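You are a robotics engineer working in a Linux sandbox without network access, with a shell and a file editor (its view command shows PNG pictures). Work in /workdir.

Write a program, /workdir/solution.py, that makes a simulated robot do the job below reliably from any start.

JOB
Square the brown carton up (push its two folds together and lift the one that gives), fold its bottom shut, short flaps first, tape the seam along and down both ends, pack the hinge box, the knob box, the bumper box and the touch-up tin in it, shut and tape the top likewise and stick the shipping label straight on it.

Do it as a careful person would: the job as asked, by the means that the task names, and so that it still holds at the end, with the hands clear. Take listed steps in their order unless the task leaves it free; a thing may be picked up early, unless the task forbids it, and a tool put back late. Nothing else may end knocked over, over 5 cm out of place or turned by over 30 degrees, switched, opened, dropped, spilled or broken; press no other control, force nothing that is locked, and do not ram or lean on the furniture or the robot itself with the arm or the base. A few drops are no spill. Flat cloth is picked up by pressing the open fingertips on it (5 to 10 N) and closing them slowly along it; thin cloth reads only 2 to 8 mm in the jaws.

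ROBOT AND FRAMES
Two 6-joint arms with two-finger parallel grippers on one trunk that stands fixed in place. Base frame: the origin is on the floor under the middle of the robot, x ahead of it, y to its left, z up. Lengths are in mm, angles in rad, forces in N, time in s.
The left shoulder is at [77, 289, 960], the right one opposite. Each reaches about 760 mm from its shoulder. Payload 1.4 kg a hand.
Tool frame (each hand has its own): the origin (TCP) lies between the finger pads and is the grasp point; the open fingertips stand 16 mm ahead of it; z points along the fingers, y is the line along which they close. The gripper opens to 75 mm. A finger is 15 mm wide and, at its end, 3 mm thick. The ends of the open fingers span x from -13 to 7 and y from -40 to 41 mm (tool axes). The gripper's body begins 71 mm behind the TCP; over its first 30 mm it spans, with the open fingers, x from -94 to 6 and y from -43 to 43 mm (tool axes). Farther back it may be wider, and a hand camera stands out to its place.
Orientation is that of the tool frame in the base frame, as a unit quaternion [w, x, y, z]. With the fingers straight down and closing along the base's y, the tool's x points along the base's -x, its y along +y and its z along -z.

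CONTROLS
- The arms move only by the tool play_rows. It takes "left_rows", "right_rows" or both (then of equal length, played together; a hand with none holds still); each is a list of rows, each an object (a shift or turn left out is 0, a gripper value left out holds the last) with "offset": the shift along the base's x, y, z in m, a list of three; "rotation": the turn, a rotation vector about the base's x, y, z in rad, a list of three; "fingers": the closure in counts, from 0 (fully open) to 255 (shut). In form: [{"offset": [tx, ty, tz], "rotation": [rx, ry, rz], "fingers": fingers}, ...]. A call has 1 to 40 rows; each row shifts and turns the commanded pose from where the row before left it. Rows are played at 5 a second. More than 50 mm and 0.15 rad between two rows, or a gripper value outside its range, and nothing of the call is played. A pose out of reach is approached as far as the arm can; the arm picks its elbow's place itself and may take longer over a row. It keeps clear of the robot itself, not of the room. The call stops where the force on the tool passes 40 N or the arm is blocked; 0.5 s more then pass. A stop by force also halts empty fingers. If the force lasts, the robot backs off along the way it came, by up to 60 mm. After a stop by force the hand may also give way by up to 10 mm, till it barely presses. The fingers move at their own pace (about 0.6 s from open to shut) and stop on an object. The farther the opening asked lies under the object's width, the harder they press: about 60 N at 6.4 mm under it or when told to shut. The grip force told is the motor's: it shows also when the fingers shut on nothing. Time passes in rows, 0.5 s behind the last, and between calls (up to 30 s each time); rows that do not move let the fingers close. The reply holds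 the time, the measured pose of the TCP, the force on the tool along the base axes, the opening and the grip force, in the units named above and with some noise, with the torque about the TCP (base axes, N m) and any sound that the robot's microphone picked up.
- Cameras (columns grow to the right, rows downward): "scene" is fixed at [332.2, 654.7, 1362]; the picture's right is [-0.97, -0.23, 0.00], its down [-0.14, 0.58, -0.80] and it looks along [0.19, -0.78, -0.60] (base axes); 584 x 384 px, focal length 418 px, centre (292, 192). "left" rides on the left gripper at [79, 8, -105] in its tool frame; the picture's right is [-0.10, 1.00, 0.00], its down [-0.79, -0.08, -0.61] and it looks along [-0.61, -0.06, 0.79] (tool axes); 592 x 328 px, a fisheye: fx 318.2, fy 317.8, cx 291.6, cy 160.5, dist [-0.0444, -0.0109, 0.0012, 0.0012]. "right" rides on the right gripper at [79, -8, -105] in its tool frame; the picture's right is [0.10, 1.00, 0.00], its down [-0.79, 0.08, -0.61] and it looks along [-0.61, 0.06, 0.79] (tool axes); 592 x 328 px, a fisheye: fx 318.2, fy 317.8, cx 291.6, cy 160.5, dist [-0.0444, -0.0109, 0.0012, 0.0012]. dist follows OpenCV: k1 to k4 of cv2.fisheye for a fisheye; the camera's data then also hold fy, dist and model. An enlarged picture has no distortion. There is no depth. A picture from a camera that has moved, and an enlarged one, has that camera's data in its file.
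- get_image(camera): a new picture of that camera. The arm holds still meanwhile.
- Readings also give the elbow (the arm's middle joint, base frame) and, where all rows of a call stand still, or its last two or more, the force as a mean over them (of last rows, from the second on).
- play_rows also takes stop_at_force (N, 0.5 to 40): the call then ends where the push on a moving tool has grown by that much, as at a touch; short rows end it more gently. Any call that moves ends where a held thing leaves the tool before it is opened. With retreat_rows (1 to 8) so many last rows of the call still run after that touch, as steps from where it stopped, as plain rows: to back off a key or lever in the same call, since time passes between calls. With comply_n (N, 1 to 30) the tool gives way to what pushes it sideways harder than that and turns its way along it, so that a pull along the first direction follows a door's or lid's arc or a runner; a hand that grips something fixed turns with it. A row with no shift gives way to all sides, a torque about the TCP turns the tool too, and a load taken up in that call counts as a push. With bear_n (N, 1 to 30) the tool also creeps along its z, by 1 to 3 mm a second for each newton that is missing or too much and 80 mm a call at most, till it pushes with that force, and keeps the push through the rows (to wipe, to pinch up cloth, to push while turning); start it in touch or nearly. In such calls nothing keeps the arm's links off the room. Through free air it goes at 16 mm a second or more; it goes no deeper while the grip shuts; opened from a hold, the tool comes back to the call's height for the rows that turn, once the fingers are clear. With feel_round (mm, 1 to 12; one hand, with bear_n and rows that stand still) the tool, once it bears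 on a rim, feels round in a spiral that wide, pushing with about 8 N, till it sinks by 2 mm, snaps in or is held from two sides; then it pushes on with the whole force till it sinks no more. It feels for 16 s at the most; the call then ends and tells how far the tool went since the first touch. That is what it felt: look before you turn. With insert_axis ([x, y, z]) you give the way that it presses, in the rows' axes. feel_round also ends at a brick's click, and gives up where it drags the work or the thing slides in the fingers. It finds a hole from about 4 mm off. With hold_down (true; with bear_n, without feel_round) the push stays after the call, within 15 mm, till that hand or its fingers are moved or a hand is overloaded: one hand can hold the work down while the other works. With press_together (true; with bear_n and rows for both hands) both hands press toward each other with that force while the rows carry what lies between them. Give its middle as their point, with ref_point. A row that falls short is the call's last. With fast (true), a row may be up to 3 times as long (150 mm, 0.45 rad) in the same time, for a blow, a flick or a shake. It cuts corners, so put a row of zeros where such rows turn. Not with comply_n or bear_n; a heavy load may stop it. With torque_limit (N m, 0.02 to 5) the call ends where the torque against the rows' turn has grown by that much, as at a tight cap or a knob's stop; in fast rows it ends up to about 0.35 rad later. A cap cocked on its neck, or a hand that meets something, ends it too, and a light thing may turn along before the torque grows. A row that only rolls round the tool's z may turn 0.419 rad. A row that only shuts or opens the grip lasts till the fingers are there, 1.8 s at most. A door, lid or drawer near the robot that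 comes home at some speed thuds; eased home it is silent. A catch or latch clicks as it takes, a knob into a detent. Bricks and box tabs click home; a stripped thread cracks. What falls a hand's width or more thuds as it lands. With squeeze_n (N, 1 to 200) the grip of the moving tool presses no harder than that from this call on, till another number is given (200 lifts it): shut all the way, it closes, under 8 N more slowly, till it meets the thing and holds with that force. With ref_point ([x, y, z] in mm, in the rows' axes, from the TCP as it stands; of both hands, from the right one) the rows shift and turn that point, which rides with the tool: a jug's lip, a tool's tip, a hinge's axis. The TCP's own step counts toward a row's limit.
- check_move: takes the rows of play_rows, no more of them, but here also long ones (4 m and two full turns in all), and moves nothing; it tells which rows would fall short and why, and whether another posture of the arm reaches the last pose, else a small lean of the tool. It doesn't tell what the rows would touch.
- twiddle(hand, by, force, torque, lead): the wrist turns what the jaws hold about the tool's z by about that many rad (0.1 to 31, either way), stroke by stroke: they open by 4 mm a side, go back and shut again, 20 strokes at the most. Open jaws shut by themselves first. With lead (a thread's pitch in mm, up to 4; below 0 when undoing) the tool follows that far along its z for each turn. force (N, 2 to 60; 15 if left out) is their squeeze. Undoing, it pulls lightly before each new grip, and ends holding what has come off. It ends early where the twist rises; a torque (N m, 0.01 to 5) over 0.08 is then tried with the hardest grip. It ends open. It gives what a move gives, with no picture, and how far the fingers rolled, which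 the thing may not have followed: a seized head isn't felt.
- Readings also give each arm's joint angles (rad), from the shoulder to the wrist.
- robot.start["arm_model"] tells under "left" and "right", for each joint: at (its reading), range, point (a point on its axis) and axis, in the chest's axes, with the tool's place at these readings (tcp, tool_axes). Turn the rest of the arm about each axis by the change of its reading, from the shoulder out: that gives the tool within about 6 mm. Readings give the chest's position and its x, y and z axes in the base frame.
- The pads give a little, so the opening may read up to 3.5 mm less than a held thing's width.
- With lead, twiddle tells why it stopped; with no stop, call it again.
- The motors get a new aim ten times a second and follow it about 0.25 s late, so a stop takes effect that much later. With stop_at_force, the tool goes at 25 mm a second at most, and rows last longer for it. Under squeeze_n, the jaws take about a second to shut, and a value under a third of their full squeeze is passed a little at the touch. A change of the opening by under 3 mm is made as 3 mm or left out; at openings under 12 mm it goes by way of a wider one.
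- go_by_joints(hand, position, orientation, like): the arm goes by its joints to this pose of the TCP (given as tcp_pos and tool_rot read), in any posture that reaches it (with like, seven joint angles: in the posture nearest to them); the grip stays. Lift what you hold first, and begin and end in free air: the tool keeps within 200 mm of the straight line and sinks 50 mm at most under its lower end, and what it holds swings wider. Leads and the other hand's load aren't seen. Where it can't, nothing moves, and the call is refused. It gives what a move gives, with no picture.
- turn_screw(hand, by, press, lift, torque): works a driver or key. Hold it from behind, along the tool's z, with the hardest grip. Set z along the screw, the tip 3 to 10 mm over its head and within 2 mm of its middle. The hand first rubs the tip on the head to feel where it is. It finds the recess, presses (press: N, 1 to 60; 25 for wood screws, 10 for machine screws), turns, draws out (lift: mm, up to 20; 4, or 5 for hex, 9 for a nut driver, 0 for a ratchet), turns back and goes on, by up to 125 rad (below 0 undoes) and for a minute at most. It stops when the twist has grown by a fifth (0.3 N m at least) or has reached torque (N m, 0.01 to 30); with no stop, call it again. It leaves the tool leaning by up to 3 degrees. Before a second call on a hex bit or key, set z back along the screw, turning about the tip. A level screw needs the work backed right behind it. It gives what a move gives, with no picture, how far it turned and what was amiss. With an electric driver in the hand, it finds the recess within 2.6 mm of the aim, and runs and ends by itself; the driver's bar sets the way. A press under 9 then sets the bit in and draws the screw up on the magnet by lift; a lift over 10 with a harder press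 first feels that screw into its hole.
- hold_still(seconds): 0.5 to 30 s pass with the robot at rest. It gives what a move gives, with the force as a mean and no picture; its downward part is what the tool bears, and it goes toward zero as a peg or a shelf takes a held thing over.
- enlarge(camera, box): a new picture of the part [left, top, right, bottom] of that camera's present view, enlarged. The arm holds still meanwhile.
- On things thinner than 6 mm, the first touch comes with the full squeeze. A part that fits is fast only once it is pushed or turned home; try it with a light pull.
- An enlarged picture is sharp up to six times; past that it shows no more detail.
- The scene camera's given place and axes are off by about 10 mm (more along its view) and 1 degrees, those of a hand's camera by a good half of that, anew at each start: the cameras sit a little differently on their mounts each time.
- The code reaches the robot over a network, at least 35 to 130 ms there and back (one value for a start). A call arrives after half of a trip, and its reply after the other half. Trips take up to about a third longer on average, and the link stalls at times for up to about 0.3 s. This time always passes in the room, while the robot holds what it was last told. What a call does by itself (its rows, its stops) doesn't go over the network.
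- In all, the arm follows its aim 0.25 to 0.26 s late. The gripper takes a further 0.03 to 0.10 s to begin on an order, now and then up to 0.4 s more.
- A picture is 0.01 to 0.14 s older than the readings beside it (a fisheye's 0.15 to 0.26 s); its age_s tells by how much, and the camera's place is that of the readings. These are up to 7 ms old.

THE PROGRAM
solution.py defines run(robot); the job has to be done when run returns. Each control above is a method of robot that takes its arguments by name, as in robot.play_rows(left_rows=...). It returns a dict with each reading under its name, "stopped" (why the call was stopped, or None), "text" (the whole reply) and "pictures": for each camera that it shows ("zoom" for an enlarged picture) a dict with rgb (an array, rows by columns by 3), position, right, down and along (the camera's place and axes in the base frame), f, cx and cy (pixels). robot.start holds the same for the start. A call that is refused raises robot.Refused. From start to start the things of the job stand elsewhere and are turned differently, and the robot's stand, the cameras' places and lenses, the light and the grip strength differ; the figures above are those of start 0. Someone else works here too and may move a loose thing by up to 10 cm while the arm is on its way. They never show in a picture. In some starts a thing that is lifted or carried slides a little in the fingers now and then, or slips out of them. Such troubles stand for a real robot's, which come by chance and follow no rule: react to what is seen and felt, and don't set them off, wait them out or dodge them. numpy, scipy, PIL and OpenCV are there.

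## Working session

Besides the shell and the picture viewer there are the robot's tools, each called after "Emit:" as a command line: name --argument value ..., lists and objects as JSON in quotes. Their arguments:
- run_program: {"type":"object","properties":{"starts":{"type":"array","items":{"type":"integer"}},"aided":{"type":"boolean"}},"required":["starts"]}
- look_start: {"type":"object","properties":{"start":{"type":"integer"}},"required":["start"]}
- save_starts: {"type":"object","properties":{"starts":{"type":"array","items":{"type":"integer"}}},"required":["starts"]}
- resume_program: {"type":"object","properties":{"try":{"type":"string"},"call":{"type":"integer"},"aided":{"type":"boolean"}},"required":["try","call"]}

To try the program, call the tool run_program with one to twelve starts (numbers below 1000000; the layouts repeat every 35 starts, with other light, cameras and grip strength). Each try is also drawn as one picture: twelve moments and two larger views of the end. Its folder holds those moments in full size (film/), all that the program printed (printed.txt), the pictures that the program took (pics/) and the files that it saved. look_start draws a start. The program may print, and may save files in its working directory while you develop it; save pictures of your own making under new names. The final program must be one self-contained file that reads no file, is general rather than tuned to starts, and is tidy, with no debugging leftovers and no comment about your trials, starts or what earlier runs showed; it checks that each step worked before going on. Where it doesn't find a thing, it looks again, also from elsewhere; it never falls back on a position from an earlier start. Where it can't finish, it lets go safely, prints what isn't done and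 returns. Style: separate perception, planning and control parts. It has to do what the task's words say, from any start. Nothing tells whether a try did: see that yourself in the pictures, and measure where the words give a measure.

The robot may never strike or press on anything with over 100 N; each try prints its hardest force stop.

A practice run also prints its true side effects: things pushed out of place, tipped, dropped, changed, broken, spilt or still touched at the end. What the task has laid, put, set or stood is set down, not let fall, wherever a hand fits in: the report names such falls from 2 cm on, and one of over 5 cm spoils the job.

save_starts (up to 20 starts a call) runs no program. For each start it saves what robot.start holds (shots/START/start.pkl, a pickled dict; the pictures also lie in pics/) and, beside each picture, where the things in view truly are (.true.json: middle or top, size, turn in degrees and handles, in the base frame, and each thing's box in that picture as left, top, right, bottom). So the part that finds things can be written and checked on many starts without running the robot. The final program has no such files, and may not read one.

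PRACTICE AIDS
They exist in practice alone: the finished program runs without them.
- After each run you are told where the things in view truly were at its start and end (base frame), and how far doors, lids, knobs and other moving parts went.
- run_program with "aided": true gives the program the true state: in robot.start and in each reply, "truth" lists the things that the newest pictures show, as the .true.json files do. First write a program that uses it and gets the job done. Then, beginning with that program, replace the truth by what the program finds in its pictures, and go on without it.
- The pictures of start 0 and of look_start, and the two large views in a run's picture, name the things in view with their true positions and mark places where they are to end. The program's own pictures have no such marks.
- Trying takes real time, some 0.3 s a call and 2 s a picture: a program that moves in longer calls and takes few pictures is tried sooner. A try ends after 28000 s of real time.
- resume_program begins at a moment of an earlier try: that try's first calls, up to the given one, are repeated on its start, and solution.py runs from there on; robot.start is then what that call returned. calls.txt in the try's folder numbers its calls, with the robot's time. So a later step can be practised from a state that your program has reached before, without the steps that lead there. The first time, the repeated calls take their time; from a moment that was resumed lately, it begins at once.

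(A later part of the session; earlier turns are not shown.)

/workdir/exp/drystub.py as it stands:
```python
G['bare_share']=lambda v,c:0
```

```bash
cd /workdir && cat src/40_plan.py src/45_plangoods.py src/47_planplaces.py exp/dev.py mk release
```

```text
# ----------------------------------------------------------------------------
# Planning: free ways for an arm
# ----------------------------------------------------------------------------

FIXTURES = [(Pose((650, 0, TABLE - 100)), (950, 3000, 200)), (Pose((0, 0, 775)), (240, 900, 200))]


def ease(arm, pose, other, obstacles):
    """How much room a tool pose leaves to joint limits, the other arm and obstacles: 1 is plenty, below 0 too little."""
    q, margin = arm.build.joints(pose)
    if margin < 0:
        return margin / 0.05 - 2
    spheres = arm.spheres_at(q)
    distance = cdist(spheres[:, :3], pose(arm.contact + np.outer((-0.5, 0, 0.5), arm.opening * EY))).min(1)
    far = distance > 22
    room = box_gaps(spheres[far], obstacles + FIXTURES) / np.minimum(20, distance[far] / 6)
    return min(1, margin / 0.25, arm_gap(spheres, other) / 20, body_gap(pose) / 15, room.min())


def climb(score, size, step):
    """The numbers near zero with the best score that a random search finds."""
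    best = np.zeros(size)
    most = score(best)
    for stride in np.geomspace(step, step / 10, 40 * size):
        if most > 0.95:
            break
        chosen = RANDOM.random(size) < max(0.3, 2 / size)
        trial = best * RANDOM.choice((1, 1, 0.9)) + stride * RANDOM.normal(size=size) * chosen * RANDOM.random()
        value = score(trial)
        if value > most:
            best, most = trial, value
    return best, most


def eases(hands, paths, scenes):
    """The ease of every pose in the hands' paths, which run in step through scenes of obstacles."""
    values = []
    for hand, path in paths.items():
        other = hands[OTHER[hand]]
        for index, (pose, obstacles) in enumerate(zip(path, scenes)):
            partner = paths[other.hand][index] if other.hand in paths else other.aim.pose
            values.append(ease(hands[hand], pose, other.spheres_at(other.build.joints(partner)[0]), obstacles))
    return values


def tuned(hands, paths, scenes, size):
    """The paths, out of those that some numbers near zero give, that leave the arms room."""
    def score(numbers):
        values = eases(hands, paths(numbers), scenes)
        return 0.7 * min(values) + 0.3 * np.mean(values) - 0.7 * numbers @ numbers

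    numbers, _ = climb(score, size, 0.4)
    log("  LEAN", np.degrees(numbers), np.array(eases(hands, paths(numbers), scenes)))
    return paths(numbers)


def leaned(hands, paths, scenes):
    """The hands' paths, with each tool turned about its contact as little as gives the arms room."""
    def turned(numbers):
        return {hand: [Pose(pose(hands[hand].contact), turn(rotvec) @ pose.R) @ Pose(-hands[hand].contact)
                       for pose, rotvec in zip(path, np.linspace(*ends, len(path)))]
                for (hand, path), ends in zip(paths.items(), numbers.reshape(-1, 2, 3))}

    return tuned(hands, turned, scenes, 6 * len(paths))


def find_way(arm, other, obstacles, start, goal):
    """Closely spaced joint angles from start to goal that keep an arm clear of all else."""
    def room(q):
        spheres = arm.spheres_at(q)
        tool, (foot, shoulder, *_, knuckle), _ = arm_chain(arm.hand, q)
        return min(arm_gap(spheres, other), box_gaps(spheres, obstacles + FIXTURES).min(),
                   body_gap(tool) + 15, (knuckle - foot) @ unit(shoulder - foot) - 60)

    def between(a, b, step):
        return np.linspace(a, b, int(np.abs((b - a) * (1, 1, 1, 0.6, 0.5, 0.4)).max() / step) + 2)

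    def free(a, b):
        return all(room(q) > min(25, *(gap + 25 * np.abs(q - end).max() for end, gap in ends))
                   for q in RANDOM.permutation(between(a, b, 0.06)))

    ends = [(q, room(q) - 4) for q in (start, goal)]
    low, high = JOINT_RANGE[:, 0] + (0.1, 0.1, 0.5, 0.1, 0.25, 0.1), JOINT_RANGE[:, 1] - (0.1, 0.1, 0.1, 0.1, 0.25, 0.1)
    for attempt in range(600):
        scatter = RANDOM.normal(size=(2, 6)) * min(0.7, attempt / 120)
        lift = vec(0, -1, -0.3, 0.5, 0, 0) * min(0.6, attempt / 15)
        stops = np.clip(np.linspace(start, goal, 9)[[1, 7]] + lift + scatter, low, high)
        legs = [start, *stops, goal] if attempt else [start, goal]
        if all(free(a, b) for a, b in zip(legs, legs[1:])):
            return np.vstack([[start]] + [between(a, b, 0.03)[1:] for a, b in zip(legs, legs[1:])])
    raise Failure(f"there is no free way for the {arm.hand} arm")


def vantage(arm, target, offset, other, obstacles):
    """A tool pose whose camera sees a target above the fingertips, from about an offset away."""
    sight = Pose(arm.build.mount.p, ry(-22))

    def pose(spin, numbers):
        away = turn(numbers[:3]) @ offset
        return Pose(target + away, axes(-away, EY) @ rz(spin + 90 * numbers[3])) @ sight.inverse()

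    def score(spin, numbers):
        return ease(arm, pose(spin, numbers), other, obstacles) - 3 * numbers[:3] @ numbers[:3]

    found = {}
    for spin in sorted(range(-160, 200, 20), key=lambda spin: abs(spin) / 1000 - score(spin, np.zeros(4)))[:5]:
        numbers, most = climb(functools.partial(score, spin), 4, 0.5)
        found[most] = pose(spin, numbers)
        if most > 0.2:
            break
    return found[max(found)]


# ----------------------------------------------------------------------------
# Planning: grips and places for the goods
# ----------------------------------------------------------------------------

BITE = 16.0
FINGER_ROOM = (14, 36, 0)
SHOULDER = vec(60, -300, 0)


def reach_of(pose):
    """Distance (mm) and heading (degrees) of a place from the right shoulder."""
    x, y, _ = pose.p - SHOULDER
    return np.hypot(x, y), np.degrees(np.arctan2(y, x))


class GoodsPlanner:
    """Finds how the right hand can move one of the goods among the other things."""

    def __init__(self, job, name):
        self.job, self.arm = job, copy.copy(job.hands.right)
        self.pose, self.size = job.things[name], GOODS[name]
        self.round = self.size[0] == self.size[1]
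        self.opening = min(75, self.size[1] + 20)
        self.others = job.surroundings(name)
        self.now = self.others + job.carton.panels
        self.later = self.others + Carton(standing(*job.places["pack"], PACK_YAW, ON_BOTTOM)).panels
        self.left = job.hands.left.spheres

    def fits(self, tool, obstacles, opening):
        self.arm.prepare((0, 0, 40), opening)
        return all(ease(self.arm, tool.shifted(shift), self.left, obstacles) > 0.4
                   for shift in (0, 30 * EZ, -50 * tool.R[:, 2]))

    def grips(self, pose, obstacles, leans=((0, 0),)):
        """The tool's poses in the good's frame that fit at a place, for some pitches and rolls."""
        for (pitch, roll), turned in itertools.product(leans, range(0, 360, 30 if self.round else 180)):
            grip = at_tip(EZ * (self.size[2] / 2 - BITE), rz(turned) @ rx(roll) @ ry(pitch) @ DOWN)
            if self.fits(pose @ grip, obstacles, self.opening):
                yield grip, at_tip(grip((0, 0, TIP)), rz(turned) @ ry(pitch) @ DOWN)

    def gap(self, pose, boxes, spare=(0, 0, 0)):
        return box_gaps(placed(pose, box_spheres(np.add(self.size, spare))), boxes).min()

    def ready(self, pose):
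        """Whether the good is out of the way there, and can be taken from straight above when it is packed."""
        return self.gap(pose, self.job.reserved) > 0 and any(self.grips(pose, self.later))

    def spots(self):
        """Free places on the table, the most out of the way first."""
        places = itertools.product(np.arange(self.job.edge + 42, 600, 16), np.arange(-620, -120, 16))
        kept = self.job.reserved + [(pose, np.add(size, FINGER_ROOM)) for pose, size in self.others if size[0] < 100]
        for x, y in sorted(places, key=lambda place: place[1] + 0.6 * place[0]):
            middle = np.array([(x, y, self.pose.p[2], 28)])
            if box_gaps(middle, self.now + self.job.reserved)[0] > 0:
                for yaw in range(0, 360, 30):
                    spot = standing(x, y, yaw, self.pose.p[2])
                    if self.gap(spot, kept) > 4 and self.gap(spot, self.now, FINGER_ROOM) > 4:
                        yield spot

    def relocation(self):
        """A grip, the way in which it comes to hold the good, and a place where the good is ready; or None."""
        leans = sorted(itertools.product(range(-48, 49, 12), (0, -9, 9)), key=lambda lean: abs(lean[0]) + 3 * abs(lean[1]))
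        grips = list(itertools.islice(self.grips(self.pose, self.now, leans), 2))
        for spot in self.spots() if grips else ():
            for grip, hold in grips:
                if self.fits(spot @ hold, self.now, self.opening) and self.ready(spot):
                    return grip, hold, spot
        return None

    def touches(self):
        """Openings and poses of the tool, in the good's frame, with which the fingertips can press on its top."""
        heading = reach_of(self.pose)[1]
        styles = [(32, 0, 0)] + [(0, roll, 10) for roll in (60, -60, 90, -90, 30, -30)]
        for (opening, roll, nearer), lean, swing in itertools.product(styles, (20, 35, 45, 53, 60, 68), (0, -20, 20)):
            top = self.pose.p + rz(heading) @ (-nearer, 0, self.size[2] / 2)
            tool = Pose(top, rz(heading + swing) @ ry(-lean) @ rz(roll) @ DOWN) @ Pose((-5, 0, -TIP))
            if self.fits(tool, self.now, opening):
                yield opening, self.pose.inverse() @ tool

    def drag(self):
        """An opening, the tool's pose on the good's top and a place that is better to reach; or None."""
        def awkwardness(pose):
            distance, heading = reach_of(pose)
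            return max(distance + (0 if self.round else abs(wrap(pose.yaw - heading, 180))), 480)

        least, touches = min(5, self.gap(self.pose, self.now) - 2), list(self.touches())
        goals = [Pose(self.pose.p + rz(heading)[:, 0] * length, rz(twist) @ self.pose.R) for length, twist, heading
                 in itertools.product((35, 60, 90, 130), (0, -25, 25, -50, 50), range(90, 300, 15))]
        for goal in sorted(goals, key=awkwardness):
            if awkwardness(goal) > awkwardness(self.pose) - 15:
                break
            if all(self.gap(self.pose.blend(goal, share), self.now) > least for share in (1, 0.8, 0.6, 0.4, 0.2)):
                for opening, touch in touches:
                    if (opening or self.pose.gap(goal)[1] < 0.1) and self.fits(goal @ touch, self.now, opening):
                        return opening, touch, goal
        return None


def next_move(job, names):
    """The name of a good that is not yet ready, with its relocation or else its drag; None if there is no such move."""
    planners = {name: GoodsPlanner(job, name) for name in sorted(names, key=lambda name: reach_of(job.things[name]))}
    waiting = {name: planner for name, planner in planners.items() if not planner.ready(planner.pose)}
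    for method, (name, planner) in itertools.product((GoodsPlanner.relocation, GoodsPlanner.drag), waiting.items()):
        plan = method(planner)
        if plan:
            return name, method, plan
    return None


# ----------------------------------------------------------------------------
# Planning: places for the carton and the tape gun
# ----------------------------------------------------------------------------

PACK_YAW, TAPE_YAW = 114, 25
FORWARD_GRIPS = [Pose((-68, -16, -3), ry(-lean) @ DOWN) for lean in range(0, 50, 7)]
BACKWARD_GRIP, OVER_GUN = Pose((-55, -16, -3), rz(180) @ DOWN), Pose(-105 * EZ)


def work_places(edge, gun, leaflet):
    """Where the carton is opened, turned, packed and taped, and the room that this takes on the table."""
    least = np.clip(leaflet[0] - 205, 385, 412)
    x, y = max(least, edge + 100), np.clip(gun[1] - 360, -15, 55)
    near = max(least, edge + 75)
    places = {"flat": vec(x, y + 115), "turn": vec(x, y), "tape": vec(max(least + 4, edge + 58), 45),
              "pack": vec(near, min(y, np.interp(near, (412, 450), (25, 0))))}
    reserved = [(Pose((x, y + 30, TABLE)), (296, 430, 300)), (Pose((x + 27, y, TABLE)), (125, 556, 300))]
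    return places, reserved


def gun_grip(job, poses, grips=FORWARD_GRIPS):
    """The first of some grips with which the left hand can take the gun at all of some places, or None."""
    arm, obstacles = copy.copy(job.hands.left), job.surroundings("tape gun") + job.carton.panels
    arm.prepare((0, 0, 0), 65)
    for grip in grips:
        if all(ease(arm, pose @ tool, job.hands.right.spheres, obstacles) > 0.5
               for pose in poses for tool in (grip, grip @ OVER_GUN, grip.shifted(25 * EZ))):
            return grip
    return None


def gun_park(job):
    """A place near the gun's own, out of the carton's way, where its handle can be gripped either way round."""
    home, others, spheres = job.things["tape gun"], job.surroundings("tape gun") + job.carton.panels, gun_spheres()

    def merit(pose):
        room = min(box_gaps(placed(pose, spheres), job.reserved).min(), 40)
        return room - 0.08 * np.linalg.norm(pose.p - home.p) - 0.1 * abs(pose.yaw - home.yaw)

    poses = [standing(x, y, yaw, home.p[2]) for x in np.arange(300, 640, 20) for yaw in range(-90, 1, 10)
             for y in np.arange(job.left_edge - 50, 280, -20)]
    poses = [pose for pose in poses if pose(ROLL)[0] > job.edge + 55 and pose(ROLL)[1] < job.left_edge - 55]
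    for pose in sorted(poses, key=merit, reverse=True):
        if (box_gaps(placed(pose, spheres), others).min() > 12
                and gun_grip(job, [pose], [BACKWARD_GRIP]) and gun_grip(job, [home, pose])):
            return pose
    raise Failure("there is no place to turn the tape gun round")


def flat_route(job):
    """Places through which the flat carton slides to where it is opened, or a part of that way."""
    start, goal = job.carton.pose, lying_carton(*job.places["flat"], -90).pose
    share = 1 / np.ceil(start.gap(goal)[1] / 0.9 + 1e-3)
    size = job.carton.hull[1] - 10
    rim = np.array([(*size * (x, 0, z) / 2, 5) for x in np.linspace(-1, 1, 13) for z in np.linspace(-1, 1, 9)
                    if max(abs(x), abs(z)) == 1])
    others, route = job.surroundings() + FIXTURES[1:], [start]
    for part in np.linspace(0, share, 5)[1:]:
        pose = start.blend(goal, part)

        def room(shift):
            return min(box_gaps(placed(pose.shifted((*shift, 0)), rim), others).min(), 12) / 12 - shift @ shift / 4000

        route.append(pose.shifted((*climb(room, 2, 60)[0] * (part < 1), 0)))
    return [job.carton.moved(pose) for pose in route]




# ---- development harness
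import pickle, time, json, os, traceback
np.set_printoptions(linewidth=250,suppress=True,precision=1)
DRY=False
STEPS=sum(STAGES.values(),[])
class Proxy:
    def __init__(s,robot,n0=0): s._r=robot; s.n=n0; s.start=robot.start; s.Refused=robot.Refused; s.last=robot.start; s.T={}; s._t(robot.start)
    def _t(s,r):
        s.now={t['name'].replace('brown carton ',''):t for t in r.get('truth',[])}; s.T.update(s.now)
    def __getattr__(s,k):
        f=getattr(s._r,k)
        def g(**kw):
            r=f(**kw); s.n+=1; s._t(r)
            if 'time_s' in r: s.last=r
            if r['stopped']: log('  STOP',s.n,r['stopped'],[(a.command.p,r.get(h+'_tcp_pos')) for h,a in _S['job'].hands.arms.items()])
            for l in r['text'].split('\n'):
                if l and k=='play_rows' and not l.startswith(('time_s','left_','right_','chest','left joints','right joints','stops so','stopped')): log('  TEXT',s.n,l)
            if k!='play_rows' and r.get('pictures'): s.pic=r['pictures']
            return r
        return g
_lf=[]; _S={}
def log(*a):
    if not _lf: _lf.append(open('log.txt','w'))
    print(' '.join(map(str,a)).replace('np.float64','').replace('array',''),file=_lf[0],flush=True)
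def abbr(n): return ''.join(w[0] for w in n.split()).upper()
def tline(T):
    c=T.get('brown carton')
    return ' '.join(f"{abbr(n)}={t['now']:.0f}" for n,t in sorted(T.items(),key=lambda x:x[0].split()[::-1]) if 'now' in t)+(f" C={c['centre']} yaw {c['yaw']} tilt {c['tilt']}" if c else '')
def probe(tag=''): log(f"  T#{_S['robot'].n}",tag,tline(_S['robot'].now))
TL=probe
class _P(pickle.Pickler):
    def persistent_id(s,o): return 'robot' if type(o) is Proxy else None
class _U(pickle.Unpickler):
    def persistent_load(s,i): return _S['robot']
    def find_class(s,m,n): return globals()[n] if n in globals() and not m.startswith(('numpy','scipy')) else super().find_class(m,n)
def save(tag=None):
    r=_S['robot']
    if not DRY:
        with open(f'st/{r.n}.pkl','wb') as f: _P(f).dump((_S['job'],r.T))
    if tag: log(f"== {tag} at call {r.n} t{r.last['time_s']} cpu {time.process_time():.0f} real {time.time()-_S['t0']:.0f}")
_play=Hands.play
def play(self,aims,options):
    ok=_play(self,aims,options); r=self.robot
    for h in aims:
        a=self[h]; log(f"#{r.n} t{r.last['time_s']} {h[0]} aim",a.aim.pose(a.contact),'err',a.pose(a.contact)-a.aim.pose(a.contact),np.degrees(turn_vector(a.pose.R@a.aim.pose.R.T)),'P',a.push,'w',a.width,'g',round(a.command.gap(a.reading)[0]))
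    save(); return ok
Hands.play=play
_look=Job.look
def look(self,*a,**k):
    if DRY: return None
    v=_look(self,*a,**k); r=self.robot; p=dict(r.pic[v.camera]); p['rgb']=cv2.imencode('.png',p['rgb'])[1]
    pickle.dump((p,v.camera,v.pose.p,v.pose.R,v.posture,cv2.imencode('.png',v.hidden)[1],r.now),open(f'st/v{r.n:04d}.pkl','wb')); v.n=r.n; save(); return v
Job.look=look
def snap(cam='scene',tag=''):
    robot=_S['robot']; r=robot.get_image(camera=cam)
    cv2.imwrite(f'st/{robot.n:04d}_{cam}_{tag}.jpg',r['pictures'][cam]['rgb'][...,::-1]); return robot.now
def setup(robot):
    import sys,types
    if __name__ not in sys.modules or not hasattr(sys.modules[__name__],'Arm'):
        m=sys.modules.setdefault(__name__,types.ModuleType(__name__)); m.__dict__.update({k:v for k,v in globals().items() if isinstance(v,type)})
    os.makedirs('st',exist_ok=True); _S['t0']=time.time()
    robot=_S['robot']=Proxy(robot,RESUME[1] if RESUME else 0); job=Job(robot); job.step=0
    if RESUME:
        n=RESUME[1]
        while not os.path.exists(f'/workdir/runs/{RESUME[0]}/st/{n}.pkl'): n-=1; assert n>0
        old,T=_U(open(f'/workdir/runs/{RESUME[0]}/st/{n}.pkl','rb')).load(); robot.T={**T,**robot.T}
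        for o,w in [(old,job),(old.hands,job.hands)]+[(old.hands[h],job.hands[h]) for h in SIDE]:
            for k,v in w.__dict__.items(): o.__dict__.setdefault(k,v)
        job=old
    _S['job']=job
    return robot,job
def steps(job,until=99):
    while job.step<min(until,len(STEPS)):
        step,*a=STEPS[job.step]
        if not attempt(job,step,*a): log('GAVE UP'); return
        job.step+=1; probe(); save(f'{job.step} {step.__name__} {a or ""}')
def run(robot):
    robot,job=setup(robot)
    try: main(robot,job,job.hands)
    except Exception: log('ERROR',traceback.format_exc()[-900:]); DRY and print(traceback.format_exc()[-700:])
#!/bin/bash
# mk expfile [try call]: build a development solution.py
cd /workdir
{ cat src/[0-8]*.py; if [ -n "$2" ]; then echo "RESUME=('$2',$3)"; else echo "RESUME=None"; fi; cat exp/dev.py exp/$1.py; } > solution.py
python3 -m py_compile solution.py && { [ -n "$NODRY" ] || ./dry.py 2>&1 | tail -22; }
#!/usr/bin/env python3
"""Build the final, self-contained solution.py from src."""
import glob,re,py_compile
s=''.join(open(f).read() for f in sorted(glob.glob('/workdir/src/[0-8]*.py')))
s=re.sub(r'(?m)^ +(log|probe)\(.*\n','',s).rstrip()+'\n'
open('/workdir/solution.py','w').write(s); py_compile.compile('/workdir/solution.py',doraise=True)
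print(len(s.splitlines()),'lines; longest',max(map(len,s.splitlines())))
```

```bash
cd /workdir && cat exp/rr.py sub.py lg dry.py | head -90; python3 exp/rr.py 068_start8 068_start12 | cut -c1-1500
```

```text
import sys,re
for run in sys.argv[1:]:
    out=''
    for l in open(f'/workdir/runs/{run}/log.txt'):
        if 'HOLD' in l: out+=f'\n{run[-7:]} H'+l.split()[-1].strip(']')
        if 'heard' in l: out+=' '+''.join({'rip':'*','snap':'SNAP'}.get(w.strip(','),w) for w in l.split()[3:])
        if l.startswith('  R '):
            a,b,p=[[float(x) for x in g.split()] for g in re.findall(r'\[([^\],]*)\]',l)]
            out+=f' {b[0]:.0f},{b[1]:.0f},{b[2]:.0f}'+(f'p{p[0]:.0f}' if abs(p[0])>3.4 else '')
        if l.startswith('FAIL') and 'tape' in l: out+=' '+l[:50]
    print(out.replace('* ','*'),end='')
def sub(p,*pairs):
    import glob
    p=p if '/' in p or p.endswith('.py') else glob.glob('/workdir/src/'+p+'*')[0]
    s=open(p).read()
    for a,b in zip(pairs[::2],pairs[1::2]):
        assert a in s,(p,a); s=s.replace(a,b)
    open(p,'w').write(s)
def cut(p,a,b,new):
    import glob
    p=p if '/' in p or p.endswith('.py') else glob.glob('/workdir/src/'+p+'*')[0]
    s=open(p).read(); i=s.index(a); j=s.index(b,i+1) if b else len(s)
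    open(p,'w').write(s[:i]+new+s[j:])
#!/bin/bash
# lg run a b [pattern]
awk -v a=$2 -v b=$3 '/^#[0-9]/{n=substr($1,2)+0} n>=a&&n<=b' /workdir/runs/$1/log.txt | grep -E "${4:-.}" | sed 's/ at call / @/; s/ cpu.*//; s/  */ /g; s/\[ /[/g; s/ \]/]/g' | cut -c1-${W:-150}
#!/usr/bin/env python3
"""Kinematic dry run of solution.py against a fake robot: dry.py [layout]"""
import os,sys,pickle,runpy,re,glob,shutil,json,time
os.environ['OMP_NUM_THREADS']=os.environ['OPENBLAS_NUM_THREADS']='1'
import numpy as np
from scipy.spatial.transform import Rotation as Ro
K=int(sys.argv[1]) if sys.argv[1:] else 8; D=f'/tmp/dry{K}'
shutil.rmtree(D,ignore_errors=True); os.makedirs(D); os.chdir(D)
G=runpy.run_path(os.environ.get('SOL','/workdir/solution.py')); G=G['run'].__globals__; S=G['_S']; globals().update({k:v for k,v in G.items() if not k.startswith('__')})
def truths(k): return {t['name']:t for f in glob.glob(f'/workdir/shots/{k}/pics/*.true.json') for t in json.load(open(f))['things']}
def flat_truth(T):
    t=T.get('brown carton inside') 
    if t: return np.r_[vec(*t['top'][:2])+45*vec(-sind(t['yaw']),cosd(t['yaw'])),t['yaw']]
    t=T['brown carton left wall']; yaw=np.degrees(np.arctan2(-t['axis'][1],-t['axis'][0]))-90
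    return np.r_[vec(*t['centre'][:2])+35*vec(cosd(yaw),sind(yaw)),yaw]
OFF={'orange':(0,0),'green':(50,58),'red':(110,0),'yellow':(170,58)}
BLK={2:(320,-508),8:(320,-558),12:(270,-508),15:(320,-558),20:(320,-508),26:(270,-608),29:(270,-608),34:(320,-558)}
GUN={4:(466,502,5),8:(444,402,5),12:(394,452,5),14:(544,352,5),17:(567,451,12),20:(468,454,12),22:(609,521,7),24:(510,574,6),26:(378,322,1),28:(688,427,5),29:(386,358,3),30:(398,342,5)}
def survey(job):
    k=K; T=truths(k); b=[np.array(T[c+' profile block']['centre'][:2])-o for c,o in OFF.items() if c+' profile block' in T]; b=b[0] if b else vec(*BLK[k])
    for h in SIDE: a=job.hands[h]; a.q=vec(*REST[h]); a.reading=arm_chain(h,a.q)[0]; a.restart()
    job.edge=b[0]-95; job.left_edge=b[1]+1075; l=T['shipping label']; job.things['label']=Pose(l['centre'],rz(l['yaw']+90))
    foot=standing(*{**pickle.load(open('/workdir/exp/leaf.pkl','rb')),26:(590,104,2),29:(642,-16,0),22:(822,216,-2),17:(766,192,-2)}[k],TABLE)
    job.fixed=[(foot @ Pose(R=ry(LEAFLET_LEAN)) @ Pose(np.multiply(LEAFLET, (0.5, 0, 0.5))), LEAFLET),(Pose((b[0]+110,b[1]+58,740)),(210,26,90)),(Pose((b[0]+130,b[1]-187,740)),(360,400,90))]
    for n in GOODS: job.things[n]=Pose(T[n]['centre'],rz(T[n]['yaw']))
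    job.carton=lying_carton(*flat_truth(T)); job.things['tape gun']=standing(*GUN.get(k,(b[0]+134,b[1]+960,5)),769)
    job.places,job.reserved=work_places(job.edge,job.things['tape gun'].p,foot.p)
G['STEPS'][0]=(survey,)
G['refine']=lambda views,look,pose:(pose,1); G['fit_carton']=lambda views,c:(c,1)
def search(job,hand,name): job.look_at(hand,job.things[name].p,(200-job.things[name].p[0]/2,0,310)); return job.things[name]
G['search']=search
exec(open('/workdir/exp/drystub.py').read())
class Fake:
    class Refused(Exception): pass
    def __init__(s):
        s.start=pickle.load(open(f'/workdir/shots/{K}/start.pkl','rb')); s.start['text']=''; s.start['stopped']=None; s.rows=0
    def __getattr__(s,k):
        def f(**kw):
            r=dict(s.start); s.rows+=max(len(kw.get('left_rows',[])),len(kw.get('right_rows',[])))
            for h,a in S['job'].hands.arms.items():
                q=a.build.joints(a.aim.pose)[0]; p=arm_chain(h,q-a.build.twist(weight_torques(h,q)))[0]
                r[h+'_tcp_pos']=p.p; r[h+'_tool_rot']=np.roll(Ro.from_matrix(p.R).as_quat(),1); r[h+'_width']=a.width if a.aim.fingers is None else a.aim.fingers
                if kw.get('squeeze_n')==35 and h=='right' or a.load[1]: r[h+'_width']=a.opening-21.5 if h=='right' else 21
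                if kw.get('squeeze_n')==200 and h=='left' and a.aim.fingers==0 and a.opening==65: r[h+'_width']=21
            return r
        return f
G['DRY']=True; bad={}
def note(kind,v):
    k=(S['job'].step+1,STEPS[S['job'].step][0].__name__[:9]); d=bad.setdefault(k,{}); d[kind]=min(round(float(v),2 if abs(v)<3 else None),d.get(kind,99))
def j(self,pose):
    q,m=self.build.joints(pose)
    if m<0.04: note('TIGHT'+self.hand[0],m); log('TIGHT',self.hand,round(m,2),q*100,pose.p)
    return q
Arm.joints_for=j
cf=Arm.command_for
def c(self,aim,*a):
    r=cf(self,aim,*a); job=S['job']; H=job.hands; c.n+=1
    if c.n%3: return r
    sp={h:placed(a.build.seat,arm_spheres(h,a.build.joints(a.aim.pose)[0],a.width if a.aim.fingers is None else a.aim.fingers,a.held)) for h,a in H.arms.items()}
    g=arm_gap(*sp.values())
    if g<8: note('GAP',g)
    if body_gap(r)<0: note('BODY',body_gap(r))
    s=sp[self.hand]; s=s[np.linalg.norm(s[:,:3]-aim.pose.p,axis=1)>30]
    for n,b in [('leaflet',job.fixed[:1]),('clutter',job.fixed[1:])]+[(n,bulk(n,p)) for n,p in job.things.items()]:

_start8 H2.1 -142,10,-58 *-131,2,-46p5 *-128,-1,-27p6 *-127,1,-7p6 -134,2,-11 -130,-0,12 -112,2,14 -110,-2,12 *-112,-3,13 *-63,-2,12 -61,-3,12 -62,-4,12 ***28,-1,9 **87,0,8 *110,-0,8 146,1,-10 133,5,-25 134,4,-6 135,4,-10 *135,4,-18p-6 *134,5,-34p-6 134,5,-42p-6 *132,5,-52 132,5,-80 146,-0,-62p-5 185,-0,-64 SNAP
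_start8 H1.8 -144,1,-47 *-131,5,-48 *-131,-4,-22p6 *-131,-1,-10p6 -136,-1,-9 -133,-2,19 -135,5,5 -131,-3,25 -134,8,1 FAIL the tape gun's roller is stuck 4 ['tape_seam' SNAP
_start8 H -140,0,-47 *-132,5,-46p4 *-132,-4,-18p8 -132,-3,-10p7 -136,-4,-4 -134,-3,21 -136,4,5 -133,-4,22 -136,5,6 -117,-3,20 *-114,-1,13 -117,-2,15 *-62,1,13 -60,-0,13 *-57,-1,13 -57,-2,14 ***26,2,10 **93,0,9 *111,-0,8 151,-2,0 134,2,-11 *136,3,-14p-6 *135,4,-26p-6 135,4,-41p-6 132,4,-40 133,4,-70 140,-1,-56p-4 184,2,-53 SNAP
start12 H0.4 -141,7,-52 *-138,-2,-42p7 *-134,-12,-7p8 *-134,-3,-32p6 *-134,-7,-9p8 -132,-6,1 -132,-4,25 -135,3,6 -134,-4,22 -135,2,8 *-116,-2,18 -112,-3,14 -109,-6,15 *-66,-4,13 *-59,-3,13 -57,-4,13 -56,-4,14 **30,-2,11 **88,-3,9 *110,-1,10 148,-3,8 144,1,-12 *144,3,-8p-8 142,3,-14p-7 *141,4,-41p-6 142,3,-41p-7 *140,3,-8p-8 *138,3,-49p-6 138,4,-51p-6 *138,3,-30p-8 138,3,-38p-6 137,2,-39 136,2,-72 142,-7,-55p-5 187,-2,-62 SNAP
start12 H0.8 -141,8,-51 *-138,1,-45p5 *-138,-11,-14p7 *-138,-3,-30p5 *-90,-13,16p4 *-68,-18,15 -62,-29,16 -56,-40,18 FAIL the tape gun's roller is stuck 4 ['tape_seam' SNAP
start12 H0.3 -141,6,-50 *-138,-2,-43p6 *-139,-6,-18p8 -138,-4,-9p8 -133,-6,-2 -134,-6,21 -136,1,9 -130,-4,18 -135,1,11 -126,0,11 -128,1,5 -129,3,4 *-129,3,4p4 -129,3,5p5 FAIL the tape gun's roller is stuck 4 ['tape_seam' SNAP
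start12 H0.8 -140,6,-48 *-140,-1,-44p5 *-140,-4,-22p7 *-139,-3,-8p7 -134,-2,-6 -132,-1,19 *-112,2,14 -109,-1,15 -104,-3,16 *-63,-4,14 -59,-4,14 *-56,-3,15 -55,-4,15 **25,1,12 *82,2,9 *110,3,9 144,2,-4 144,1,-10 *145,3,-12p-7 *144,3,-29p-5 *144,3,-45p-5 143,2,-45 142,2,-71 SNAP 150,-5,-52p-5 182,-0,-60
```

```bash
cd /workdir; cat exp/drystub.py; tail -n +58 dry.py; cat dryall exp/all.py
```

```text
G['bare_share']=lambda v,c:0
    if c.n%3: return r
    sp={h:placed(a.build.seat,arm_spheres(h,a.build.joints(a.aim.pose)[0],a.width if a.aim.fingers is None else a.aim.fingers,a.held)) for h,a in H.arms.items()}
    g=arm_gap(*sp.values())
    if g<8: note('GAP',g)
    if body_gap(r)<0: note('BODY',body_gap(r))
    s=sp[self.hand]; s=s[np.linalg.norm(s[:,:3]-aim.pose.p,axis=1)>30]
    for n,b in [('leaflet',job.fixed[:1]),('clutter',job.fixed[1:])]+[(n,bulk(n,p)) for n,p in job.things.items()]:
        g=box_gaps(s,b).min()
        if g<(-6 if aim.pose.gap(b[0][0])[0]<70 else 1): note('HIT'+self.hand[0]+' '+n[:5],g)
    return r
c.n=0; Arm.command_for=c
_t=G['tuned']
def t(hands,paths,scenes,size):
    p=_t(hands,paths,scenes,size); e=min(eases(hands,p,scenes))
    if e<0.25 and not(-0.07<e<0 and 'fold' in STEPS[S['job'].step][0].__name__): note('EASE',e)
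    return p
G['tuned']=t
f=Fake(); G['run'](f)
print(*[l.strip()[:110] for l in open('log.txt') if l.startswith('FAIL')][:3],K,'done',S['job'].step,'rows',f.rows,'calls',S['robot'].n,'cpu %.0f'%time.process_time(),' | '.join(f"{k[0]} {k[1]}: "+' '.join(f'{a} {b}' for a,b in d.items()) for k,d in bad.items()))
#!/bin/bash
cd /workdir; { cat src/[0-8]*.py; echo "RESUME=None"; cat exp/dev.py exp/all.py; } > /tmp/sol_dry.py
echo ${@:-$(seq 0 34)} | SOL=/tmp/sol_dry.py xargs -n1 -P${P:-2} nice sh -c './dry.py $0 2>&1 | tail -3 | grep -E "done|Failure|Error" | tr "\n" " " | sed "s/$/\n/"' > /tmp/dryall.txt
def main(robot,job,H):
    steps(job)
```

```bash
cd /workdir && python3 exp/rr.py 068_start10 068_start5 068_start22 | cut -c1-700; echo; cat src/30_see.py | sed -n 1,143p | head -150
```

```text
start10 H -143,11,-57 -134,0,-45p6 -130,-9,-15p8 -130,-2,-31p5 -130,-6,-7p7 -133,-6,-0 -132,-4,21 -135,-0,11 -133,-4,19 -135,2,7 -117,0,11 -113,-2,12 -112,-4,13 -62,-3,11 -60,-4,11 -57,-3,11 -57,-4,11 29,0,8 88,2,8 111,2,7 149,3,-9 135,7,-18 134,8,-3 135,8,-15 135,7,-7 136,8,-10p-7 133,9,-33p-6 132,9,-41p-6 131,8,-48 131,7,-78 143,1,-59p-4 186,1,-63 FAIL the tape does not hold the flaps shut 2 ['tap
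start10 H0.3 -140,8,-56 *-133,0,-44p7 *-131,-7,-18p7 -131,-5,-9p7 -134,-5,-4 -133,-5,19 -134,-2,12 -116,-3,17 *-111,-4,14 -111,-4,16 *-61,-4,14 *-60,-5,14 -54,-4,14 -54,-6,15 **32,-3,12 **91,-2,10 *111,-1,10 147,1,-11 *137,4,-20 137,4,-2 138,4,-7 138,5,-7p-6 *138,5,-31p-6 *138,5,-42p-6 136,4,-44 135,4,-74 147,-3,-55p-4 188,-1,-62 SNAP
start10 H0.3 -144,11,-53 *-134,0,-43p5 *-134,-8,-16p8 -134,-5,-11p8 -134,-6,-4 -134,-4,19 -134,-0,12 -117,-1,15 *-114,2,9 -114,-0,11 *-66,-0,9 *-60,0,9 -57,0,9 -55,-1,10 ***26,3,8 **89,3,7 *110,4,7 144,5,-9 133,9,-16 133,9,-9 *134,10,-9p-6 *133,10,-33p-6 133,10,-40p-4 132,10,-42 131,10,-74 143,2,-57p-4 184,6,-63 SNAP FAIL the tape gun has been moved 5 ['return_gun', 
_start5 H-0.6 -142,11,-56 *-136,1,-42p6 *-135,-0,-26p6 *-135,-1,-7p6 -134,-1,-6 -132,-4,20 -132,-0,12 -112,-1,18 *-112,2,11 -113,-0,13 *-61,0,11 *-59,-1,11 -59,-2,12 **30,0,10 **88,3,10 *110,3,10 144,2,-6 134,6,-18 135,6,-7 *134,6,-12p-6 *134,6,-31p-6 *134,6,-42p-6 133,6,-45 132,6,-75 144,-1,-57p-5 184,2,-63 SNAP
start22 H0.1 -140,8,-58 *-133,1,-44p6 *-132,-0,-23p7 *-132,1,-11p7 -134,0,-10 -133,-2,18 -115,1,13 *-111,-0,12 -110,-3,13 *-62,-3,12 -60,-3,12 -56,-2,12 -56,-3,12 ***27,-1,10 **86,-1,9 *110,-2,9 145,-1,-6 136,2,-18 135,0,-4 135,1,-16 135,1,-6 *136,1,-5p-7 131,3,-28p-6 131,3,-42p-6 129,3,-43 128,2,-72 140,-3,-62p-4 187,-3,-60 SNAP

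# ----------------------------------------------------------------------------
# Perception: pictures, colours and outlines
# ----------------------------------------------------------------------------

# A tint is log(red / green) and log(green / blue), taken against the table's grey, and so is the light.
# A colour is a sector of tints and a range of light: hue and its spread (degrees), then the ranges of depth and light.
COLOURS = {"card": (55, 14, 0.19, 0.62, 0, 9), "tape": (58, 14, 0.58, 9, 0, 9), "red": (10, 20, 0.45, 9, 0, 9),
           "blue": (-125, 25, 0.17, 9, 0, 9), "green": (132, 22, 0.14, 9, 0, 9), "yellow": (78, 10, 0.28, 9, 0, 9),
           "gaudy": (0, 181, 0.35, 9, 0, 9), "plain": (0, 181, 0, 0.13, 0.62, 9),
           "table": (0, 181, 0, 0.13, 0.62, 1.25), "white": (0, 181, 0, 0.13, 1.3, 9), "dark": (0, 181, 0, 0.4, 0, 0.62)}


class View:
    """One picture of a hand's camera, with its lens and its place."""

    def __init__(self, picture, camera):
        self.camera, self.rgb = camera, picture["rgb"]
        self.pose = Pose(picture["position"], Rotation.from_matrix(
            np.column_stack([picture["right"], picture["down"], picture["along"]])).as_matrix())
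        self.focal = vec(picture["f"], picture.get("fy", picture["f"]))
        self.centre = vec(picture["cx"], picture["cy"])
        self.angles = np.linspace(0, 1.3, 400)
        self.radii = self.angles * np.polyval([*picture["dist"][::-1], 1], self.angles ** 2)
        self.colour = cv2.GaussianBlur(self.rgb.astype(np.float32), (0, 0), 0.7) + 4
        tint, green = -np.diff(np.log(self.colour), axis=2), self.colour[..., 1]
        pixels = self.project([(x, y, TABLE) for x in range(340, 700, 12) for y in range(-520, 480, 12)])
        sample = np.column_stack([sampled(image, pixels) for image in (tint[..., 0], tint[..., 1], green)])
        grey = sample[(np.linalg.norm(sample[:, :2] - (0.02, 0.08), axis=1) < 0.19) & (np.abs(sample[:, 2] - 150) < 75)]
        grey = np.median(grey, axis=0) if len(grey) > 20 else vec(0.02, 0.1, 125)
        self.depth, self.hue = cv2.cartToPolar(tint[..., 0] - grey[0], tint[..., 1] - grey[1], angleInDegrees=True)
        self.light = green / grey[2]
        self.hidden = np.zeros(self.depth.shape, np.uint8)
        self.posture = self.width = self.blockers = None

    def project(self, points):
        local = self.pose.inverse()(np.atleast_2d(points))
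        off = np.hypot(local[:, 0], local[:, 1]) + 1e-9
        radius = np.interp(np.arctan2(off, local[:, 2]), self.angles, self.radii)
        return self.centre + self.focal * local[:, :2] * (radius / off)[:, None]

    def rays(self, pixels):
        """Unit directions of pixels, in the camera's axes."""
        plane = (np.atleast_2d(pixels) - self.centre) / self.focal
        radius = np.hypot(*plane.T) + 1e-9
        angle = np.interp(radius, self.radii, self.angles)
        return np.column_stack([plane * (np.sin(angle) / radius)[:, None], np.cos(angle)])

    def hide(self, spheres):
        """Mark what lies behind spheres as not seen."""
        local = self.pose.inverse()(spheres[:, :3])
        for pixel, point, radius in zip(self.project(spheres[:, :3]), local, spheres[:, 3]):
            if point[2] > radius:
                size = self.focal[0] * radius / np.linalg.norm(point)
                cv2.circle(self.hidden, tuple(map(int, pixel)), int(size * 1.1), 1, -1)

    def ride(self, build, margin):
        """Put a hand's picture in its place, and mark the hand and some pixels round it as not seen."""
        tool, width = build.tool(*self.posture), self.width
        self.pose = tool @ build.mount
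        self.hidden[:] = 0
        self.hide(self.blockers)
        body = list(itertools.product((-94, -20), np.linspace(-60, 60, 7), (-57, -100)))
        fingers = [[(x, side * (width / 2 + y), z) for z, xs, ys in ((16, (6.5, -9), (0, 3.5)), (-30, (6.5, -55), (0, 10)),
                                                                     (-66, (6.5, -94), (0, 29))) for x in xs for y in ys]
                   for side in (-1, 1)]
        for points in fingers + [body]:
            hull = cv2.convexHull(self.project(tool(points)).astype(np.int32))
            cv2.fillConvexPoly(self.hidden, hull, 1)
            cv2.polylines(self.hidden, [hull], True, 1, 2 * margin)

    def mask(self, *colours):
        """Where the picture shows one of the colours."""
        found = [(np.abs(wrap(self.hue - hue)) < spread) & (self.depth >= pale) & (self.depth < deep)
                 & (self.light > dark) & (self.light < light)
                 for hue, spread, pale, deep, dark, light in map(COLOURS.get, colours)]
        return np.any(found, axis=0) & (self.hidden == 0)

    def blots(self, colours):
        """The blots of some colours; but for those of card, they are filled out over any print."""
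        if "card" in colours:
            return cv2.morphologyEx(self.mask(*colours).astype(np.uint8), cv2.MORPH_OPEN, np.ones((3, 3)))
        filled = np.zeros_like(self.hidden)
        for colour in colours:
            mask = cv2.morphologyEx(self.mask(colour).astype(np.uint8), cv2.MORPH_CLOSE, np.ones((3, 3)))
            for contour in cv2.findContours(mask, cv2.RETR_EXTERNAL, cv2.CHAIN_APPROX_NONE)[0]:
                if len(contour) > 20:
                    cv2.fillConvexPoly(filled, cv2.convexHull(contour), 1)
        return filled

    def patch(self, colours, solids, reach):
        """The blots that lie mostly within some mm of the solids."""
        mask = self.blots(colours)
        count, labels = cv2.connectedComponents(mask)
        rows, columns = (index[::7] for index in np.nonzero(mask))
        near = ray_gaps(self.pose.p, self.rays(np.column_stack([columns, rows])) @ self.pose.R.T, solids) < reach
        return (np.bincount(labels[rows, columns], near - 0.5, count) > 0)[labels]

    def outline(self, look, solids, reach, spacing):
        """Rays, in the camera's axes, along the border of a thing where it stands clear against its backdrop."""
        soft = cv2.GaussianBlur(self.patch(look.colours, solids, reach).astype(np.float32), (0, 0), 1.5)
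        contours, _ = cv2.findContours((soft > 0.5).astype(np.uint8), cv2.RETR_LIST, cv2.CHAIN_APPROX_NONE)
        points = np.vstack([c[::spacing, 0] for c in contours if len(c) > 25] + [np.zeros((0, 2))])
        outward = np.column_stack([sampled(soft, points - step) - sampled(soft, points + step) for step in np.eye(2)])
        outward /= np.linalg.norm(outward, axis=1, keepdims=True) + 1e-9
        own, backdrop = self.mask(*look.colours), self.mask(*look.backdrop)
        clear = np.min([sampled(mask, points + k * outward) for mask, k in ((own, -1.5), (backdrop, 3.5), (backdrop, 5))], 0)
        depths = np.array([sampled(self.depth, points + k * outward) for k in range(-2, 5)])
        share = np.clip((depths[:6] - depths[6]) / np.maximum(depths[0] - depths[6], 0.01), 0, 1)
        shift = np.where(depths[0] - depths[6] > 0.14, share.sum(0) - 2.5, 0.5)
        return self.rays((points + shift[:, None] * outward)[clear > 0.5])


def sampled(image, pixels):
    """An image's values at pixels (column, row); not a number beyond its border."""
    return ndimage.map_coordinates(image, np.asarray(pixels).T[::-1], float, order=1, cval=np.nan)


def ray_gaps(origins, directions, solids):
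    """By how much (mm) each ray passes outside the nearest solid; below 0 it goes through one."""
    gaps = np.full(len(directions), np.inf)
    moments = cross(directions, origins)
    for solid in solids:
        edges, count = solid[1:], len(solid) - 1
        lever = np.abs(cross(solid[0], edges) @ directions.T - edges @ moments.T)
        bulk = np.abs(cross(edges[:, None], edges).reshape(-1, 3) @ directions.T).reshape(count, count, -1).sum(1)
        scale = np.sqrt(np.maximum((edges ** 2).sum(1)[:, None] - (edges @ directions.T) ** 2, 1e-9))
        gaps = np.minimum(gaps, ((lever - bulk) / scale).max(0))
    return gaps


def fit(residuals, guess, spread, scales=(12, 8, 5, 3, 2, 1.5, 1.5), start=None):
    """Robust least squares near a guess, ever stricter; gives the estimate and its uncertainty."""
    guess, spread = np.array(guess, float), np.array(spread, float)
    x = np.zeros(len(guess)) if start is None else (start - guess) / spread
    for scale in scales:
        errors = residuals(guess + x * spread)
        slopes = np.array([residuals(guess + (x + step) * spread) - errors for step in np.eye(len(x)) / 100]) * 100
        weighted = slopes / (1 + (errors / scale) ** 2) ** 2 / (scale + 1) ** 2
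        information = weighted @ slopes.T + np.eye(len(x))
        x = x - np.linalg.solve(information, weighted @ errors + x)
    return guess + x * spread, spread * np.sqrt(np.diag(np.linalg.inv(information)))
```

```bash
cd /workdir && cat exp/tr.py; grep -n -E "HOLD|T#|==" runs/068_start10/log.txt | cut -c1-220 | sed -n 14,34p
```

```text
exec(open('/workdir/exp/m.py').read())
import os
run,a,b=sys.argv[1],int(sys.argv[2]),int(sys.argv[3]); names=sys.argv[4:] or ['brown carton']
for n in range(a,b+1):
    if not os.path.exists(f'/workdir/runs/{run}/st/{n}.pkl'): continue
    job,T=loadjob(run,n)
    if names==['?']: print({k:{x:y for x,y in t.items() if x not in('name','box')} for k,t in T.items()}); break
    print(n,' | '.join(f"{T[k].get('centre',T[k].get('top'))} y{T[k].get('yaw')} t{T[k].get('tilt')}" for k in names),' '.join(f"{''.join(w[0] for w in k.split())}={t['now']:.0f}" for k,t in sorted(T.items(),key=lambda x:x[0].split()[::-1]) if 'now' in t) if 'brown carton' in names else '')
209:  T#234  BBF=0 FBF=0 LBF=0 RBF=0 FTF=0 LTF=0 BW=113 LW=67 RW=67 C=[421.0, 151.0, 745.0] yaw -90.0 tilt 2
213:  T#235  BBF=0 FBF=1 LBF=0 RBF=0 BTF=0 LTF=0 BW=80 LW=100 RW=100 C=[417.0, 69.0, 747.0] yaw -90.0 tilt 2
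217:  T#236  BBF=0 FBF=1 LBF=0 RBF=0 BTF=0 LTF=0 BW=66 LW=114 RW=114 C=[419.0, 41.0, 747.0] yaw -89.0 tilt 3
221:  T#240  BBF=0 FBF=1 LBF=0 RBF=0 BTF=0 LTF=0 BW=45 LW=135 RW=135 C=[424.0, 55.0, 742.0] yaw -90.0 tilt 0
229:  T#247  BBF=0 LBF=0 RBF=0 BTF=0 LTF=0 RTF=0 BW=87 LW=93 RW=93 C=[422.0, 41.0, 742.0] yaw -88.0 tilt 0
230:== 4 square_up  at call 247 t427.9 cpu 37 real 724
249:  T#266  BBF=0 FBF=1 LBF=0 RBF=0 LTF=0 RTF=0 BW=92 LW=88 RW=88 C=[322.0, 54.0, 876.0] yaw -88.0 tilt 90
250:== 5 roll_over [(0, 0, 25), 24, 876.7] at call 266 t468.5 cpu 42 real 793
324:  T#339  BBF=53 FBF=53 LBF=98 RBF=96 BTF=1 FTF=-0 RTF=0 BW=89 LW=91 RW=91 C=[346.0, 99.0, 876.0] yaw -134.0 tilt 90
325:== 6 fold_flaps ['turn', 90] at call 339 t643.1 cpu 68 real 1100
360:  HOLD [50.  -1.5 -0. ]
472:  HOLD [50.3 -2.3  0.3]
567:  T#510  BBF=91 FBF=91 LBF=98 RBF=98 BTF=1 FTF=1 BW=90 LW=90 RW=90 C=[374.0, 119.0, 876.0] yaw -151.0 tilt 90
568:== 7 tape_seam  at call 510 t1010.9 cpu 81 real 1858
570:  T#511  BBF=91 FBF=91 LBF=98 RBF=98 BTF=1 RTF=0 BW=90 LW=90 RW=90 C=[374.0, 119.0, 876.0] yaw -151.0 tilt 90
571:== 8 rest ['left'] at call 511 t1018.0 cpu 81 real 1866
572:  T#511  BBF=91 FBF=91 LBF=98 RBF=98 BTF=1 RTF=0 BW=90 LW=90 RW=90 C=[374.0, 119.0, 876.0] yaw -151.0 tilt 90
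573:== 9 gather_goods  at call 511 t1018.0 cpu 81 real 1866
614:  T#549  BBF=91 FBF=91 LBF=98 RBF=97 LTF=0 RTF=0 BW=90 LW=90 RW=90 C=[320.0, 52.0, 876.0] yaw -91.0 tilt 90
615:== 10 turn_to ['turn', 90] at call 549 t1090.3 cpu 88 real 1976
633:  T#567  BBF=91 FBF=91 LBF=97 BTF=1 FTF=0 LTF=0 RTF=0 LW=90 RW=90 C=[410.0, 52.0, 915.0] yaw -90.0 tilt 180
```

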